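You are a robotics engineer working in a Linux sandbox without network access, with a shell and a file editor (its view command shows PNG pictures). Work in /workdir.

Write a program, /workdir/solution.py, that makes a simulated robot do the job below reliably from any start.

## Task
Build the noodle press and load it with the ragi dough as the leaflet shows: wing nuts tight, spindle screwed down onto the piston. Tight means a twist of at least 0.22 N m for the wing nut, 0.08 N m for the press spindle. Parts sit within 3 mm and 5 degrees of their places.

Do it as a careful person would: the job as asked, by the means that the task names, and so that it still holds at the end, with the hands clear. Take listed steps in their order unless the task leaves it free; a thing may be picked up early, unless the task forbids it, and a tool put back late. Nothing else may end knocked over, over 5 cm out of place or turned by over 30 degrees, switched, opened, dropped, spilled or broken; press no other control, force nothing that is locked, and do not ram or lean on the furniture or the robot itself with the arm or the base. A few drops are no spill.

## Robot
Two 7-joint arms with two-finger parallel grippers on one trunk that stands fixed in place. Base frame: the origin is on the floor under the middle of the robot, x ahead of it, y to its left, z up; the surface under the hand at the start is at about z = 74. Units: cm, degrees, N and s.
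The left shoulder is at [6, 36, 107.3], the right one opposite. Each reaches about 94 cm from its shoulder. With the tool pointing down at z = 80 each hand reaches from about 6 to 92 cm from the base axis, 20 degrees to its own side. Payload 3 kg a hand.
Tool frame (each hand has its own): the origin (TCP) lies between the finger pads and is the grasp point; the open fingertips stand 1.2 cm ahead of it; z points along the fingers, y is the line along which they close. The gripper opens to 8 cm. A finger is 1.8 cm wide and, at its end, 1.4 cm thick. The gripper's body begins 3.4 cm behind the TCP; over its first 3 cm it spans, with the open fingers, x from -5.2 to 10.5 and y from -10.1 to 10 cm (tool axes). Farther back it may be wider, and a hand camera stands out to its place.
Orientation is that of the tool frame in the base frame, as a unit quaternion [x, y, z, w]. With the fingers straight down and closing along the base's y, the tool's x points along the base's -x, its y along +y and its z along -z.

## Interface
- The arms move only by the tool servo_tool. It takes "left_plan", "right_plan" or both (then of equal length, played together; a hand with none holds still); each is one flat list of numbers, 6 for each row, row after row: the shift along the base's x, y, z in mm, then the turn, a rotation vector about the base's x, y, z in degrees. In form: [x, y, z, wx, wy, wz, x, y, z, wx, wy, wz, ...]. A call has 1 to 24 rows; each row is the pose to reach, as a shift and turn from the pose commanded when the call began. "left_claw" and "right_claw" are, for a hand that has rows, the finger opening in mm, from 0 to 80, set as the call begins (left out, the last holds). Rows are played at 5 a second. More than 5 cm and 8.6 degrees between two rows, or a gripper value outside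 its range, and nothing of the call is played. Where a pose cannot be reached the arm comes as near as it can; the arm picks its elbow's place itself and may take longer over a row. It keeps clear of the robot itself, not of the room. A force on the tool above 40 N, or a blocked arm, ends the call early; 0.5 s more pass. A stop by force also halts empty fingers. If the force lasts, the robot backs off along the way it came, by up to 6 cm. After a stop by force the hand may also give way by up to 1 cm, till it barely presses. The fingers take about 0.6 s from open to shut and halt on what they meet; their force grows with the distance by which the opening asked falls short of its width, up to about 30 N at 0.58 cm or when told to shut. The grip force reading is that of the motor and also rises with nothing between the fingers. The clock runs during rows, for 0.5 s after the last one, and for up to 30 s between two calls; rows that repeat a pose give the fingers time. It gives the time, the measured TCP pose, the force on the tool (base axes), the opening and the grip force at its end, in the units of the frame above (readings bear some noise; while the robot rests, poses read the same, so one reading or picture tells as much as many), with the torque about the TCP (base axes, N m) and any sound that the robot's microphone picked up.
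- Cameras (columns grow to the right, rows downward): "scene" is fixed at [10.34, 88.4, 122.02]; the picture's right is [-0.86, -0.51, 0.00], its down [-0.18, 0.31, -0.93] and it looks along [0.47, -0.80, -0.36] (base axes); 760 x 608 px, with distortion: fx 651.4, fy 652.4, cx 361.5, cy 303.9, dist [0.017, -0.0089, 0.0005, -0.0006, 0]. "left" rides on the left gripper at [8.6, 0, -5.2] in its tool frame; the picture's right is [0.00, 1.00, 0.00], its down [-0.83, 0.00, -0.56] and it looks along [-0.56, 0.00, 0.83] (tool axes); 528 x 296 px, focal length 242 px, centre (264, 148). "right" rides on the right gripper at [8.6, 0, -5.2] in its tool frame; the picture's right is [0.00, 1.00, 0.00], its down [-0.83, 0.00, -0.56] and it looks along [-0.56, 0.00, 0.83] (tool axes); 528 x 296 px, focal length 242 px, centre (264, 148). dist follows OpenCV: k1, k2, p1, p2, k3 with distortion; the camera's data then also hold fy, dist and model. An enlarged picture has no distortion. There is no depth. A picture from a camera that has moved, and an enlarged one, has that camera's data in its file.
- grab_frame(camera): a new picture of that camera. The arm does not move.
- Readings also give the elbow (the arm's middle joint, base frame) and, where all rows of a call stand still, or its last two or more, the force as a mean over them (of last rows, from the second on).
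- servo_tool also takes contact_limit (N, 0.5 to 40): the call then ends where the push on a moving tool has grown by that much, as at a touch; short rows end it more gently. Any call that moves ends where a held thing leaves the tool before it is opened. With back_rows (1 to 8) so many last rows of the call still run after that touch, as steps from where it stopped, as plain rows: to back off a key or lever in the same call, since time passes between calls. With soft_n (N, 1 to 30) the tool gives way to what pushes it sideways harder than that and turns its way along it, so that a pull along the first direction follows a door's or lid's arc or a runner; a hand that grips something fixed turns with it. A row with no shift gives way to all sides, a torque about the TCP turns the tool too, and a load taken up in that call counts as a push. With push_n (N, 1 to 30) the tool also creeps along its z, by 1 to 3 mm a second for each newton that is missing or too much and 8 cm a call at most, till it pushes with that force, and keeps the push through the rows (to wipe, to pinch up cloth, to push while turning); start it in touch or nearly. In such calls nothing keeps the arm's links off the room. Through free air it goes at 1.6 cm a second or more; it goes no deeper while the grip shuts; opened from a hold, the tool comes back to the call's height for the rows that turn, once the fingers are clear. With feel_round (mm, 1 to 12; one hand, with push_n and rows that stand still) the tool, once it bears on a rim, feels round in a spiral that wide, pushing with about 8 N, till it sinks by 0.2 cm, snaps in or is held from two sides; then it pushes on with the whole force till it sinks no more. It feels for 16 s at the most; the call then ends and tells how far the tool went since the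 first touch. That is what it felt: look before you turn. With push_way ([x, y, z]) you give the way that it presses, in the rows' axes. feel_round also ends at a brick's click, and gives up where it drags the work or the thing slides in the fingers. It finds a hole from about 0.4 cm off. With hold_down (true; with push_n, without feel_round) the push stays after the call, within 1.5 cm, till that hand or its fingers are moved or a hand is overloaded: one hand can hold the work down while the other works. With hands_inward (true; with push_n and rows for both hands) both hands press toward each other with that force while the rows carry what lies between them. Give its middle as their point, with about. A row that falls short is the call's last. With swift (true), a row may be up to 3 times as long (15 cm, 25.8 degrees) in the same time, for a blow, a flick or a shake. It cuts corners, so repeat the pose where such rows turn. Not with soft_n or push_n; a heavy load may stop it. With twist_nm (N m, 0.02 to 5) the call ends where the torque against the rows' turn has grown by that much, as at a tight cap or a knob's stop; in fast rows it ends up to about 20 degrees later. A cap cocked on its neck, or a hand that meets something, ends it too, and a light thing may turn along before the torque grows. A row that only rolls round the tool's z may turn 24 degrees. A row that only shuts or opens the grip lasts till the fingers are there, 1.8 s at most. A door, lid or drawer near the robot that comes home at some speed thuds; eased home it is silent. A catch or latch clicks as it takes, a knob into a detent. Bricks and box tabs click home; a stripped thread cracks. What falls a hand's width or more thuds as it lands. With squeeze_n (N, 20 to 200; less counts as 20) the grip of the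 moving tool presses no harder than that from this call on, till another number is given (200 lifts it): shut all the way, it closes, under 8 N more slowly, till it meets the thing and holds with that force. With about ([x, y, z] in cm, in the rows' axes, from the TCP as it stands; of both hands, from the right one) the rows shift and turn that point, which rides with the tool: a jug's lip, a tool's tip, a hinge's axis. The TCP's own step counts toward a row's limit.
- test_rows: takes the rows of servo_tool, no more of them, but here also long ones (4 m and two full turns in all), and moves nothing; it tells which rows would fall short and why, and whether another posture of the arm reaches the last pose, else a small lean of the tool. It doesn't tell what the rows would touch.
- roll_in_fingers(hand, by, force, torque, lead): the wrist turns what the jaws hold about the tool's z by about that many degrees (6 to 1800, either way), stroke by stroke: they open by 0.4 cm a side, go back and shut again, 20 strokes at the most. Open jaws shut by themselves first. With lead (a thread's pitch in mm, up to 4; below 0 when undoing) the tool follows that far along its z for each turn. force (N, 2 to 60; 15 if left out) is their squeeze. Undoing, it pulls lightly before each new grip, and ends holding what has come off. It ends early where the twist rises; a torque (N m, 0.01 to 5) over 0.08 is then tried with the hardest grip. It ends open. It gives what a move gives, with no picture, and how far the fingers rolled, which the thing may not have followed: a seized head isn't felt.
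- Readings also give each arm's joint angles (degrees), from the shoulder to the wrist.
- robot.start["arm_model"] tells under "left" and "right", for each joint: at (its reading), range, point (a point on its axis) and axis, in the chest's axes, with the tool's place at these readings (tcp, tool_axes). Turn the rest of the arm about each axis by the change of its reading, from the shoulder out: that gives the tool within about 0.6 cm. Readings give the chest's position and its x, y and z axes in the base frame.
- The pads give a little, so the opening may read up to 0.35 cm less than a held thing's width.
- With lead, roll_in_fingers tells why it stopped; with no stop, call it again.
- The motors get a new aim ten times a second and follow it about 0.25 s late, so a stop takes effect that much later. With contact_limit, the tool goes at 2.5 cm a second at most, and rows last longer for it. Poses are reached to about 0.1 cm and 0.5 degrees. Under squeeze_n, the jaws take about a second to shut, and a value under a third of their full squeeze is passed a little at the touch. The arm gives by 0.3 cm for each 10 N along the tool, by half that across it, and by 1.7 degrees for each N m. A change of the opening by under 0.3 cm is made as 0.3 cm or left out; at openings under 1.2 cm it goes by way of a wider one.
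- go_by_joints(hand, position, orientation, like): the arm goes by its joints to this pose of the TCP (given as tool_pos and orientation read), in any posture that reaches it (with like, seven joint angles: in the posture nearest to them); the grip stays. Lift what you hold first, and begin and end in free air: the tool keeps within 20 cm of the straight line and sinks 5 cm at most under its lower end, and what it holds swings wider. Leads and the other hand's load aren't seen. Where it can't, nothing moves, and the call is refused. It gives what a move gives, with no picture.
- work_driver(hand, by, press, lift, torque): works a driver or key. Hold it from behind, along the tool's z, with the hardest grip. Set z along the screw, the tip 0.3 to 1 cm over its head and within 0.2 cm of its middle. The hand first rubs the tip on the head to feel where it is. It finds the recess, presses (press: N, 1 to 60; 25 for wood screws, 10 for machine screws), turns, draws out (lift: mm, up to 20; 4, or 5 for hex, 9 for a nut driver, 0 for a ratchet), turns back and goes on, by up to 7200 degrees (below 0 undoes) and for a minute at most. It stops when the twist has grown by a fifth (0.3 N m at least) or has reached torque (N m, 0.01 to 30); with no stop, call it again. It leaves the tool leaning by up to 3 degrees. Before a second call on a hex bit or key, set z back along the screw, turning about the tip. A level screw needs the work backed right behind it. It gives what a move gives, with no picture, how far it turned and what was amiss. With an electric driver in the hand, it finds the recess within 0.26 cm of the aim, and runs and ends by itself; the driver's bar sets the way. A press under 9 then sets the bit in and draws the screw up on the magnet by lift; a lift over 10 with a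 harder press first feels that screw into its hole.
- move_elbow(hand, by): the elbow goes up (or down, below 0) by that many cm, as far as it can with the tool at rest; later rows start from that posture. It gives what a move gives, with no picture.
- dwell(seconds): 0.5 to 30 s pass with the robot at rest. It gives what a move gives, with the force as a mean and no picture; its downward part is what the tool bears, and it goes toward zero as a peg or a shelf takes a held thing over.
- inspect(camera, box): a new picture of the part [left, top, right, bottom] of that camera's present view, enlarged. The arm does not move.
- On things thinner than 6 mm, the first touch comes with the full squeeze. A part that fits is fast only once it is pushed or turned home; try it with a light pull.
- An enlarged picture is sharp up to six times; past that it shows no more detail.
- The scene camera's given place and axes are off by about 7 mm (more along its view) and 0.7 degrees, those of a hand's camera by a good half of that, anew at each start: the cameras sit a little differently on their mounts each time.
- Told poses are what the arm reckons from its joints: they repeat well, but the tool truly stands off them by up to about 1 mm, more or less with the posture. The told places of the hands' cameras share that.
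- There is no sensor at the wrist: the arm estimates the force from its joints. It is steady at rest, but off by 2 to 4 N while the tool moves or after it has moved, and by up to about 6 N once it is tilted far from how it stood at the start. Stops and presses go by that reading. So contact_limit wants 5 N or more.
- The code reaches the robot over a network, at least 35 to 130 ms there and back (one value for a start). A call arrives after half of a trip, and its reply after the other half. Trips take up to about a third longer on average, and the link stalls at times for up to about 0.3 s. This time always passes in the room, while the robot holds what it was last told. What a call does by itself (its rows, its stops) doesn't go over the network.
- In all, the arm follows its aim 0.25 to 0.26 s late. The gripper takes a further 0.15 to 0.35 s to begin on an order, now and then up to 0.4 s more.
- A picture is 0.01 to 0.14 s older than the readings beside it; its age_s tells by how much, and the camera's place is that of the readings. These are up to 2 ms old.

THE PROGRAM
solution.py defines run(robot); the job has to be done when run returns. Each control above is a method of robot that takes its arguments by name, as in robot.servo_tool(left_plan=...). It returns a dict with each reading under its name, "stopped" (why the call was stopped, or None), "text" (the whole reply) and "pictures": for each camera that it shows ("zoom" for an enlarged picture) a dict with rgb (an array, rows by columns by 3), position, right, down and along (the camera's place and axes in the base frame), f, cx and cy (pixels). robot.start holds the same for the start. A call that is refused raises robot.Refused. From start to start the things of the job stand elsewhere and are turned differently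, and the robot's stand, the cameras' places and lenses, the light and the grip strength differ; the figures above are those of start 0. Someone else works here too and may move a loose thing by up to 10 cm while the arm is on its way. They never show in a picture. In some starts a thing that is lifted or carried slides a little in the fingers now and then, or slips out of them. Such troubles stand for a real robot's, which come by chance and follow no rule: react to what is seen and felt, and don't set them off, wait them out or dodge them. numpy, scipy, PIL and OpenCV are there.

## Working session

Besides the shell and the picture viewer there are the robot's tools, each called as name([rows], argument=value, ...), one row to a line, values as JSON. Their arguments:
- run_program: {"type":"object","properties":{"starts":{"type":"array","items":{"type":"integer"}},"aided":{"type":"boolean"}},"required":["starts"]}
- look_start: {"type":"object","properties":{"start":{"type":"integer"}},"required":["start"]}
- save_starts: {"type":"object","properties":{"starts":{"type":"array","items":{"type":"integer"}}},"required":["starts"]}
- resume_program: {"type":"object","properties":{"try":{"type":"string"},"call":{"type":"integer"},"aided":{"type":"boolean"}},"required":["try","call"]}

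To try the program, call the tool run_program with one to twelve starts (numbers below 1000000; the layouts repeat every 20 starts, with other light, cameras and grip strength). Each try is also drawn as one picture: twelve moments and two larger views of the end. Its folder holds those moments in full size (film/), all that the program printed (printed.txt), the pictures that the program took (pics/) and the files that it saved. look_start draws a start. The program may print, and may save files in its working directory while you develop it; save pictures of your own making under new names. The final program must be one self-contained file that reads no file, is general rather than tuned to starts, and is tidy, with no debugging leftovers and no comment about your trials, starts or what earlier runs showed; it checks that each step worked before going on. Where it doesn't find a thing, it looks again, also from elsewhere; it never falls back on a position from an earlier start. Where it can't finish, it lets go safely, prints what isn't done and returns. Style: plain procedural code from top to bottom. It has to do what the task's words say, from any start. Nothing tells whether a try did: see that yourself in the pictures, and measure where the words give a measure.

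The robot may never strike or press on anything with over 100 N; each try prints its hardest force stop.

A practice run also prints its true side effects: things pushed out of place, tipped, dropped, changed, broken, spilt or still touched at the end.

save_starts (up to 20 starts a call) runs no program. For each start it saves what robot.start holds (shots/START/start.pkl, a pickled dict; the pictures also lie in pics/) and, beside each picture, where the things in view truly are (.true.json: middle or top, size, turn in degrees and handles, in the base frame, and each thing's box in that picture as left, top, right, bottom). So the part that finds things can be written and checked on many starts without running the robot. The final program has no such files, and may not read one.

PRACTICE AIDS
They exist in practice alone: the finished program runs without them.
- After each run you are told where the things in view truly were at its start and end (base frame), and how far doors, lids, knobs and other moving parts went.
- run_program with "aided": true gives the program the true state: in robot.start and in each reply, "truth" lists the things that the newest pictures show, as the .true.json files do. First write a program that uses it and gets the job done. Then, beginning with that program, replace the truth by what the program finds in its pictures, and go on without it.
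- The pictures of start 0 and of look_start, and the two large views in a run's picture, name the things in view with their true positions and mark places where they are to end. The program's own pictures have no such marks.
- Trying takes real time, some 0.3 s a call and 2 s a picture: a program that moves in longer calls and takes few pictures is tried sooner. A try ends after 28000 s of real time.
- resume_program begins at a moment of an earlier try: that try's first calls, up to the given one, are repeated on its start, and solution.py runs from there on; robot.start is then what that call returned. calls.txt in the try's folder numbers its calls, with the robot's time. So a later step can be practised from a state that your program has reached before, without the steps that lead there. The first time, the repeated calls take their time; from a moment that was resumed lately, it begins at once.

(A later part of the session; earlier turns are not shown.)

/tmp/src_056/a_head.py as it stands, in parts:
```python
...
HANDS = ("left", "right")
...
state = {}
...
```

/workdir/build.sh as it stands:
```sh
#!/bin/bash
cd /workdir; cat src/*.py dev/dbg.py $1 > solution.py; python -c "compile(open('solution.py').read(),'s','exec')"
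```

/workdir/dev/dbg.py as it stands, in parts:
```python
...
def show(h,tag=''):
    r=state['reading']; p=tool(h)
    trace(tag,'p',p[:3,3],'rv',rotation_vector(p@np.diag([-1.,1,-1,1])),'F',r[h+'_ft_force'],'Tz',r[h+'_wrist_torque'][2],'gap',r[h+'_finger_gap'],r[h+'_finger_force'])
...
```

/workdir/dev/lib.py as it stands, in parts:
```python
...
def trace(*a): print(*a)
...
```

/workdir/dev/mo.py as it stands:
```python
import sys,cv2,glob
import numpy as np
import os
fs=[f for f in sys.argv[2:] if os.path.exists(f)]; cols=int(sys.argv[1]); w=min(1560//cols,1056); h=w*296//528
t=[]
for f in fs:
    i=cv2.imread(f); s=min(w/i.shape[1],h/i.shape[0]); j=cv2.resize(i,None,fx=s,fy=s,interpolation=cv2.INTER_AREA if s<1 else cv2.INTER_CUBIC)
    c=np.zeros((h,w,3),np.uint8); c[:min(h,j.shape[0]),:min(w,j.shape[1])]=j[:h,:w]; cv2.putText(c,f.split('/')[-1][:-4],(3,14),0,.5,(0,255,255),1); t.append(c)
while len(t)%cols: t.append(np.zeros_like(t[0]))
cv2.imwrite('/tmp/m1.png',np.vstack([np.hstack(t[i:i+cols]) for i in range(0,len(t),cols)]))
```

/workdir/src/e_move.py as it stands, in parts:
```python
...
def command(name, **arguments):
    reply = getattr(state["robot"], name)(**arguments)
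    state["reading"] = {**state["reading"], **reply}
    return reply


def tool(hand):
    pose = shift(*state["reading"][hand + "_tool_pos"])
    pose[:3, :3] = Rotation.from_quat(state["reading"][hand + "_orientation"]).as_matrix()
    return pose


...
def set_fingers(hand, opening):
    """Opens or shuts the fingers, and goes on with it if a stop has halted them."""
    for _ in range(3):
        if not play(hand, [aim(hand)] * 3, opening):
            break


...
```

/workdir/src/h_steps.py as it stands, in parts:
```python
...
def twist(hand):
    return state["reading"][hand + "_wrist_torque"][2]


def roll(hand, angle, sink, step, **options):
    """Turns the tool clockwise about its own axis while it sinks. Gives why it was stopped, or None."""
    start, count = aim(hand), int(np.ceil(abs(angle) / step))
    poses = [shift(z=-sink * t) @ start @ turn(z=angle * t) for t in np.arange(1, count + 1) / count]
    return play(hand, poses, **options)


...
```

View /workdir/runs/056_start105/film.png

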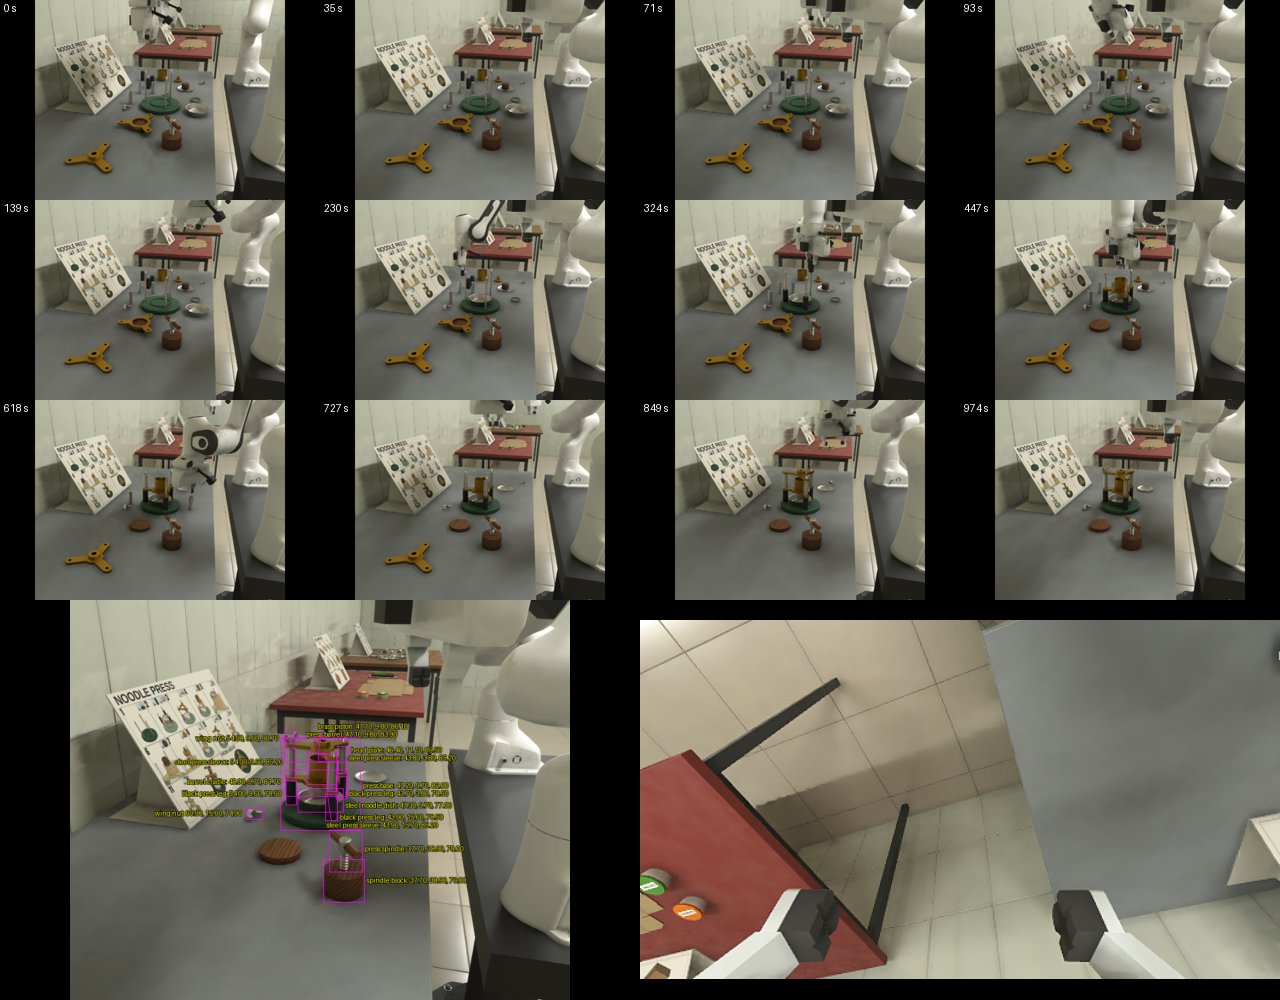

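```bash
cd /workdir && grep -n "inspect\|grab" runs/056_start105/calls.txt | awk '$2>770' | awk '{printf "%s:%s:%s ", $1,$2,substr($4,1,5)}'; echo; ls runs/056_start105/pics/*.png | sed 's/.*\///' | tail -32 | tr '\n' ' '; awk '$2>780 && $2<850 {printf "%s:%s:%s ", $1,$2,substr($4,1,5)}' runs/056_start105/calls.txt
```

```text
550:550:772.2:inspe 553:553:776.4:inspe 555:555:777.7:inspe 559:559:789.1:inspe 568:568:801.0:inspe 570:570:803.8:inspe 573:573:807.4:inspe 575:575:808.8:inspe 586:586:827.8:inspe 589:589:831.5:inspe 592:592:836.4:inspe 599:599:849.1:inspe 605:605:858.5:inspe 607:607:861.5:inspe 610:610:865.2:inspe 612:612:866.5:inspe 615:615:870.8:inspe 624:624:882.9:inspe 626:626:885.7:inspe 629:629:889.9:inspe 631:631:891.2:inspe 634:634:895.9:inspe 645:645:912.4:inspe 647:647:915.2:inspe 650:650:918.9:inspe 652:652:920.2:inspe 655:655:926.3:inspe 656:656:926.4:grab_ 657:657:926.5:inspe 
585_zoom.png 592_zoom.png 600_zoom.png 602_zoom.png 605_zoom.png 607_zoom.png 611_zoom.png 620_zoom.png 622_zoom.png 626_zoom.png 628_zoom.png 639_zoom.png 642_zoom.png 645_zoom.png 653_zoom.png 659_zoom.png 661_zoom.png 664_zoom.png 666_zoom.png 669_zoom.png 678_zoom.png 680_zoom.png 683_zoom.png 685_zoom.png 689_zoom.png 700_zoom.png 702_zoom.png 705_zoom.png 707_zoom.png 710_zoom.png 711_left.png 712_zoom.png 556:782.9:servo 557:788.0:servo 558:789.0:servo 559:789.1:inspe 560:791.1:servo 561:793.0:servo 562:794.6:servo 563:795.8:servo 564:795.9:test_ 565:795.9:test_ 566:800.0:servo 567:800.9:servo 568:801.0:inspe 569:803.7:servo 570:803.8:inspe 571:805.8:servo 572:807.4:servo 573:807.4:inspe 574:808.7:servo 575:808.8:inspe 576:810.8:servo 577:812.0:servo 578:813.6:servo 579:814.8:servo 580:816.9:servo 581:821.5:go_by 582:822.5:servo 583:825.2:go_by 584:826.8:servo 585:827.7:servo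 586:827.8:inspe 587:830.5:servo 588:831.4:servo 589:831.5:inspe 590:835.4:servo 591:836.4:servo 592:836.4:inspe 593:837.6:servo 594:840.3:go_by 595:841.3:servo 596:845.6:go_by 597:848.0:servo 598:849.0:servo 599:849.1:inspe 
```

```bash
cd /workdir && awk '$2>705 && $2<772 {printf "%s:%s:%s ", $1,$2,substr($4,1,5)}' runs/056_start105/calls.txt; echo; ls runs/056_start105/pics/*.png | sed 's/.*\///' | tail -46 | head -16 | tr '\n' ' '; P=runs/056_start105/pics; python dev/mo.py 3 $(ls $P/*.png | tail -42 | head -9) $P/710_zoom.png $P/711_left.png $P/712_zoom.png
```

```text
499:706.9:servo 500:708.6:servo 501:708.7:inspe 502:710.0:servo 503:710.0:inspe 504:713.5:servo 505:714.5:servo 506:714.6:inspe 507:714.7:grab_ 508:714.8:inspe 509:715.9:servo 510:718.7:servo 511:722.0:servo 512:723.4:servo 513:725.0:servo 514:725.0:inspe 515:726.8:servo 516:729.0:go_by 517:729.1:test_ 518:729.2:test_ 519:732.0:servo 520:733.0:servo 521:733.0:inspe 522:735.7:servo 523:735.8:inspe 524:737.9:servo 525:739.5:servo 526:739.5:inspe 527:740.8:servo 528:740.9:inspe 529:746.0:servo 530:747.8:servo 531:748.8:servo 532:748.8:inspe 533:749.0:grab_ 534:749.1:inspe 535:750.2:servo 536:753.0:servo 537:754.4:servo 538:755.3:servo 539:757.3:servo 540:758.7:servo 541:758.8:inspe 542:760.9:servo 543:765.2:go_by 544:765.3:test_ 545:765.4:test_ 546:768.4:servo 547:769.4:servo 548:769.5:inspe 
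546_zoom.png 548_zoom.png 551_zoom.png 553_zoom.png 556_zoom.png 557_left.png 558_zoom.png 564_zoom.png 572_zoom.png 574_zoom.png 577_zoom.png 579_zoom.png 583_zoom.png 584_left.png 585_zoom.png 592_zoom.png 
```

View /tmp/m1.png

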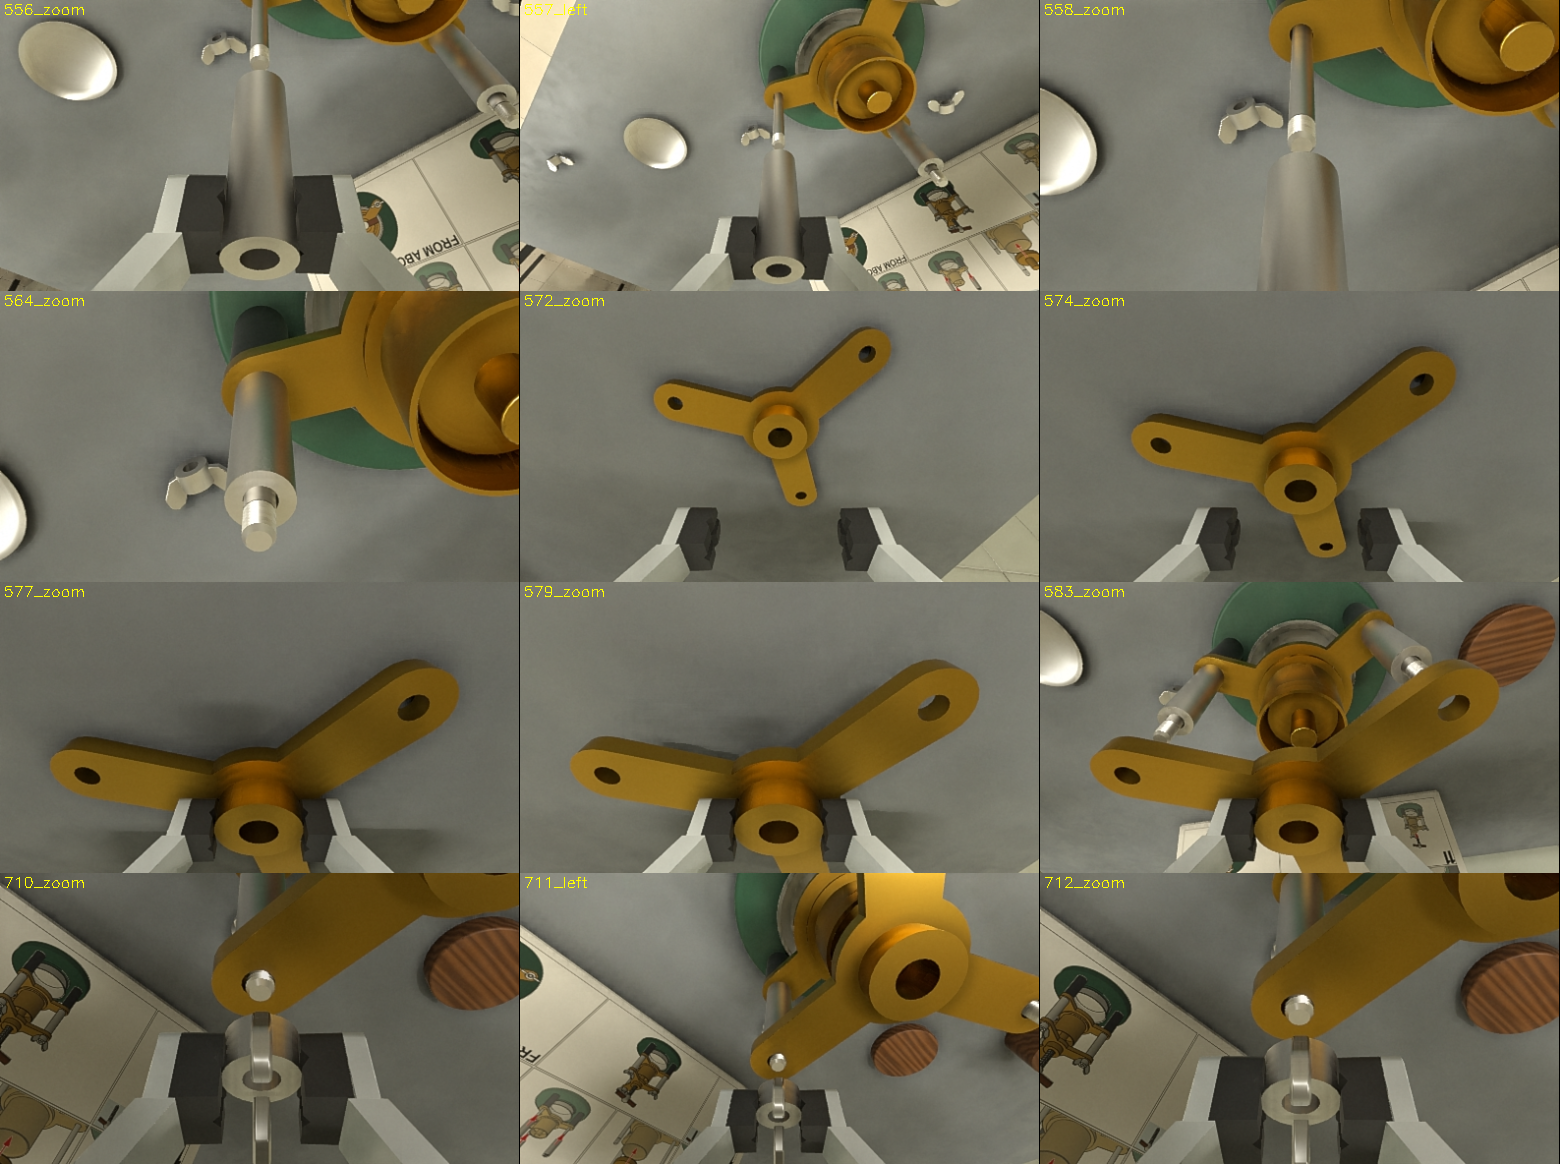

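```bash
cd /workdir && P=runs/056_start105/pics; python dev/mo.py 3 $P/584_left.png $P/585_zoom.png $P/592_zoom.png; for d in runs/053_start* runs/054_start7*; do grep -h -B7 "seated head plate" $d/trace.txt | grep "held head\|stuck\|wiggle\|down\|seated" | sed 's/ p \[.*F/ F/; s/gap.*TRUE//' | cut -c1-120 | tr '\n' '|' | sed 's/\[[0-9]* [0-9]*\] //g; s/  */ /g' | cut -c1-420; echo; done
```

```text
wiggle 0.06 -0.22 F [-0.4, 5.9, -4.1] Tz 0.1 gap 3.22 30.8|stuck -1.10 F [-1.5, 4.8, 9.2] Tz 0.01 gap 3.22 31.6|wiggle 0.06 0.00 F [-0.6, 2.9, 11.0] Tz 0.36 gap 3.22 30.4|wiggle 0.12 -0.01 F [-0.6, 2.6, 11.0] Tz 0.29 gap 3.22 31.7|wiggle 0.20 -0.53 F [-0.9, 2.8, 4.4] Tz 0.12 gap 3.22 30.5|down -0.00 F [-3.7, 3.9, 10.1] Tz 0.17 gap 3.22 31.2|seated head plate -0.00 0.00 -0.03 rv [ 0.12 0.22 -0.34] 0.88|

held head plate 0.01 0.07 -0.03 rv [-0.3 0.27 -0.4 ] 0.84 err [ 0.19 -0.14 0.01] in tool [0.29 1.65 1|held head plate 0.01 -0.01 -0.03 rv [ 0.05 -0.13 0.26] 0.85 err [ 0.13 -0.1 0. ] in tool [0.23 1.69 1|held head plate 0.01 -0.04 -0.04 rv [0.14 0.16 0.24] 0.90 err [0.17 0.03 0. ] in tool [0.28 1.77 1.12] t|down 0.06 F [0.2, 1.3, -5.8] Tz 0.11 gap 3.22 43.0|seated head plate -0.01 -0.02 -0.01 rv [-0.14 -0.06 -0.35] 0

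stuck -1.29 F [3.8, -0.1, 3.5] Tz -0.32 gap 3.24 21.8|wiggle 0.06 -0.01 F [4.5, -3.3, 2.0] Tz -0.25 gap 3.24 21.4|wiggle 0.12 -0.20 F [4.2, -2.4, -2.9] Tz -0.3 gap 3.24 22.3|down 0.13 F [3.6, -2.6, -0.9] Tz -0.31 gap 3.24 22.6|seated head plate 0.07 0.08 -0.02 rv [0.07 0.09 0.48] 0.93|

stuck -1.31 F [2.5, -1.1, 2.3] Tz 0.43 gap 3.32 30.1|wiggle 0.06 0.00 F [1.8, -1.2, 2.6] Tz 0.43 gap 3.32 29.8|wiggle 0.12 0.00 F [2.3, -1.1, 2.9] Tz 0.4 gap 3.32 30.6|wiggle 0.20 -0.07 F [3.3, -2.7, -0.4] Tz 0.34 gap 3.32 30.4|down 0.22 F [2.3, -0.8, 1.9] Tz 0.34 gap 3.32 29.7|seated head plate 0.03 0.00 0.13 rv [-2.01 1.29 -0.44] 0.92|

held head plate 0.02 -0.09 0.00 rv [0.43 0.43 0.27] 0.86 err [ 2.19 -2.02 -0.12] in tool [ 0.58 -1.66 1|held head plate 0.02 0.02 -0.03 rv [-0.03 -0.03 0. ] 0.88 err [ 2.24 -2.04 -0.07] in tool [ 0.65 -1.66|held head plate 0.02 -0.01 -0.04 rv [-0.2 0.21 -0.21] 0.88 err [ 2.2 -2.05 -0.05] in tool [ 0.64 -1.67|down 0.02 F [-1.8, 1.2, -3.9] Tz 0.09 gap 3.37 38.2|seated head plate 0.06 -0.01 -0.09 rv [0.09 0.09 0.25] 0.9


stuck -1.16 F [-2.3, 0.0, 1.5] Tz 0.37 gap 3.22 31.3|wiggle 0.06 -0.01 F [-3.4, 0.7, 5.4] Tz 0.07 gap 3.22 30.9|wiggle 0.12 -0.25 F [-3.0, 0.8, -2.7] Tz 0.24 gap 3.22 31.0|down 0.03 F [-2.3, -0.3, -2.0] Tz 0.27 gap 3.22 31.4|seated head plate 0.05 0.09 -0.04 rv [-0.07 -0.04 -0.2 ] 0.92|

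held head plate 0.03 -0.02 -0.06 rv [-0.24 0.72 0.23] 0.93 err [-2.14 -2.16 -0.02] in tool [-1.69 -0.51|held head plate 0.02 0.02 0.01 rv [-0.03 -0.8 2.43] 0.95 err [-1.98 -2.26 0.04] in tool [-1.6 -0.57|held head plate 0.01 -0.00 0.02 rv [-0.04 0.52 0.07] 0.91 err [-2.05 -2.24 -0.06] in tool [-1.64 -0.54|down -0.04 F [0.9, 3.5, -3.9] Tz 0.12 gap 3.23 40.3|seated head plate -0.01 0.01 -0.03 rv [ 0.13 0.12 -0.19] 0.93

held head plate -0.00 0.02 0.00 rv [0.33 0.1 5.68] 0.85 err [ 0.02 -0.13 0.01] in tool [-1.02 1.32 1|held head plate 0.01 -0.02 0.01 rv [-0.08 0.06 -0.05] 0.88 err [-0.05 -0.09 0.02] in tool [-1.08 1.34|down -0.01 F [0.5, -2.1, -3.2] Tz -0.06 gap 3.22 29.0|seated head plate -0.02 0.04 -0.02 rv [ 0.1 -0. -0.42] 0.89|

held head plate 0.01 -0.01 -0.07 rv [ 0.09 -0.09 6.16] 0.86 err [ 2.74 1.17 -0.03] in tool [1.18 1.38 1|down 0.26 F [-0.8, -1.1, -4.6] Tz 0.05 gap 3.22 25.7|seated head plate 0.03 0.08 -0.03 rv [0.04 0.04 0.08] 0.93|

wiggle 0.12 0.00 F [-2.9, -1.0, 3.4] Tz 0.11 gap 3.32 43.3|wiggle 0.20 -0.34 F [-2.1, -0.2, -5.2] Tz -0.09 gap 3.32 44.3|stuck -1.16 F [-2.2, -1.4, 4.9] Tz 0.03 gap 3.32 44.4|wiggle 0.06 -0.09 F [0.3, -2.2, -0.1] Tz -0.07 gap 3.32 44.3|wiggle 0.12 -0.29 F [-0.9, -0.8, -5.3] Tz -0.11 gap 3.32 44.2|down -0.03 F [-1.5, -1.1, -4.1] Tz -0.29 gap 3.32 43.4|seated head plate -0.05 0.02 -0.03 rv [0.08 0.1 1.37] 0.90|

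held head plate 0.02 0.04 -0.08 rv [-0.29 -0.1 -0.17] 0.93 err [-0.08 -0.01 -0. ] in tool [-0.47 1.66|held head plate 0.01 0.00 0.04 rv [ 0.04 -0.09 -0.02] 0.93 err [-0.05 -0.1 -0.01] in tool [-0.43 1.57|held head plate -0.01 0.02 -0.02 rv [-0.13 0.37 0.12] 0.91 err [ 0.02 -0.08 -0.02] in tool [-0.38 1.62|down 0.02 F [-1.4, -0.4, -3.0] Tz 0.08 gap 3.38 33.7|seated head plate 0.04 0.08 -0.02 rv [-0.3 0.15 -0.04] 0.90|

stuck -1.17 F [-1.6, -0.9, -1.9] Tz 0.07 gap 3.23 26.4|wiggle 0.06 -0.28 F [-1.2, -4.5, -4.7] Tz 0.13 gap 3.23 25.9|down 0.03 F [-0.5, -1.9, -3.9] Tz 0.16 gap 3.23 25.8|seated head plate 0.09 -0.01 -0.07 rv [0.22 0.01 0.11] 0.90|

stuck -0.21 F [0.3, -0.4, -0.5] Tz 0.12 gap 3.23 22.2|wiggle 0.06 -0.01 F [0.9, 0.4, 4.5] Tz 0.11 gap 3.23 22.0|wiggle 0.12 -0.25 F [4.7, -1.5, -3.8] Tz -0.05 gap 3.23 22.2|down 0.10 F [2.6, -1.6, 1.5] Tz -0.06 gap 3.23 21.4|seated head plate 0.02 0.05 -0.05 rv [-0.1 -0.01 0.01] 0.93|

held head plate 0.02 -0.01 0.00 rv [-0.05 -0.05 -0.11] 0.92 err [ 0.05 -2.97 -0. ] in tool [-0.8 -1.46|held head plate 0.01 -0.04 -0.01 rv [-0.07 0.17 -0.06] 0.91 err [-0.03 -2.93 0. ] in tool [-0.86 -1.46|down 0.17 F [3.5, -2.2, 0.4] Tz -0.13 gap 3.29 44.1|seated head plate -0.01 -0.05 0.11 rv [1.87 1. 0.4 ] 0.90|

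stuck -0.21 F [2.3, -0.5, -4.0] Tz -0.01 gap 3.22 24.9|wiggle 0.06 -0.04 F [2.9, -0.4, 1.1] Tz 0.17 gap 3.22 24.4|wiggle 0.12 -0.32 F [4.3, -4.5, -4.8] Tz 0.34 gap 3.22 24.5|down -0.01 F [-0.3, 1.0, -1.8] Tz 0.17 gap 3.22 24.2|seated head plate 0.11 0.10 -0.02 rv [0.09 0.23 0.27] 0.89|

held head plate 0.03 -0.11 -0.05 rv [0.32 0.53 0.14] 0.87 err [ 2.77 -1.39 -0.04] in tool [1.91 0.05 1.06|held head plate 0.03 -0.07 0.01 rv [-0.14 -0.45 -0.04] 0.89 err [ 2.75 -1.36 -0.06] in tool [1.92 0.02 1|held head plate 0.01 0.11 -0.05 rv [-0.24 -0.12 -0.04] 0.91 err [ 2.7 -1.46 0.02] in tool [1.88 0.03 1|down 0.00 F [1.1, -0.2, -2.9] Tz 0.15 gap 3.38 19.8|seated head plate 0.08 -0.04 -0.00 rv [ 0.21 0.1 -0.05

held head plate 0.02 0.00 0.01 rv [ 0.06 0.13 -0.01] 0.85 err [ 3.05 -0.02 -0.07] in tool [1.58 0.87 1|held head plate 0.02 -0.05 -0.05 rv [-0.1 -0.1 -0.35] 0.87 err [ 2.99 -0.01 -0.02] in tool [1.54 0.83 1|down 0.14 F [-2.0, 0.5, 1.2] Tz 0.2 gap 3.37 41.8|seated head plate 0.03 0.07 0.13 rv [ 0.04 -1.54 0.39] 0.89|

stuck -1.19 F [-2.3, 1.9, 5.1] Tz 0.03 gap 3.24 21.4|wiggle 0.06 0.01 F [-0.3, 1.5, 3.8] Tz -0.01 gap 3.24 21.0|wiggle 0.12 -0.22 F [1.0, -0.5, -3.9] Tz -0.03 gap 3.24 20.5|down 0.04 F [0.3, -0.6, -3.3] Tz 0.06 gap 3.24 21.2|seated head plate 0.02 0.01 -0.04 rv [ 0.19 0.09 -0.13] 0.91|
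```

View /tmp/m1.png

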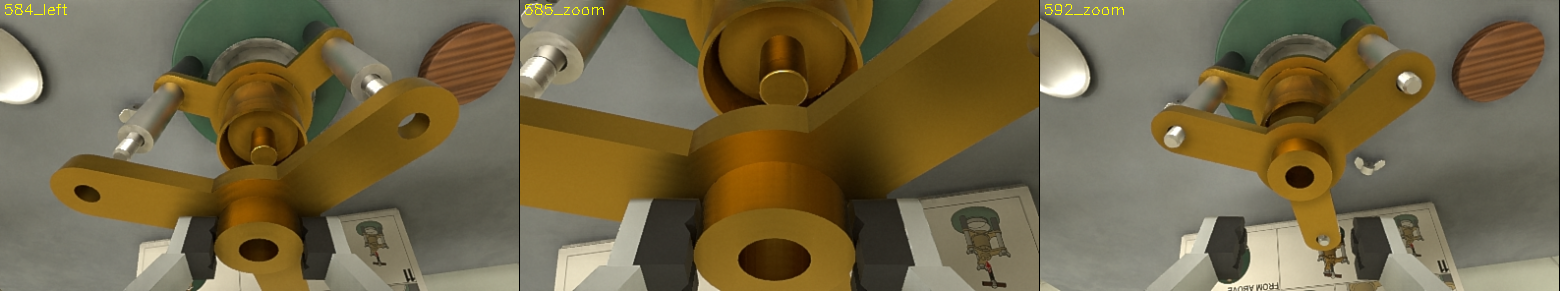

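```bash
cd /workdir && cat > dev/x23.py <<'EOF'
def run(robot):
    state.update(robot=robot, reading=robot.start, table=74.0, things=[], aim={}, beyond=[], working=None, held=None, mount={hand: np.eye(4) for hand in HANDS})
    hand=min(HANDS,key=lambda h: tool(h)[2,3])
    def rd(tag):
        r=[command("dwell",seconds=0.5)[hand+"_wrist_torque"][2] for _ in range(4)]
        show(hand,tag+' %s'%r)
    rd('start')
    trace([ (t['name'],t['centre'],t.get('tilt'),t.get('foot_top_z')) for t in robot.start.get('truth',[]) if t['name'] in('brass piston','press spindle','ragi dough','head plate')])
    raw=command('inspect',camera='scene',box=[320,230,447,332])
    trace([ (t['name'],t['centre'],t.get('tilt'),t.get('foot_top_z')) for t in raw.get('truth',[]) if t['name'] in('brass piston','press spindle','ragi dough','head plate')])
    set_fingers(hand,3.8); rd('open'); set_fingers(hand,0); rd('shut')
    for i in range(14):
        roll(hand,4,0.005,4); rd('turn %d'%i)
        if twist(hand)>0.8: break
    raw=command('grab_frame',camera='scene')
    trace([ (t['name'],t['centre'],t.get('yaw'),t.get('tilt'),t.get('foot_top_z')) for t in raw.get('truth',[]) if t['name'] in('brass piston','press spindle','ragi dough','head plate')])
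EOF
./build.sh dev/x23.py
```

```text
(no output)
```

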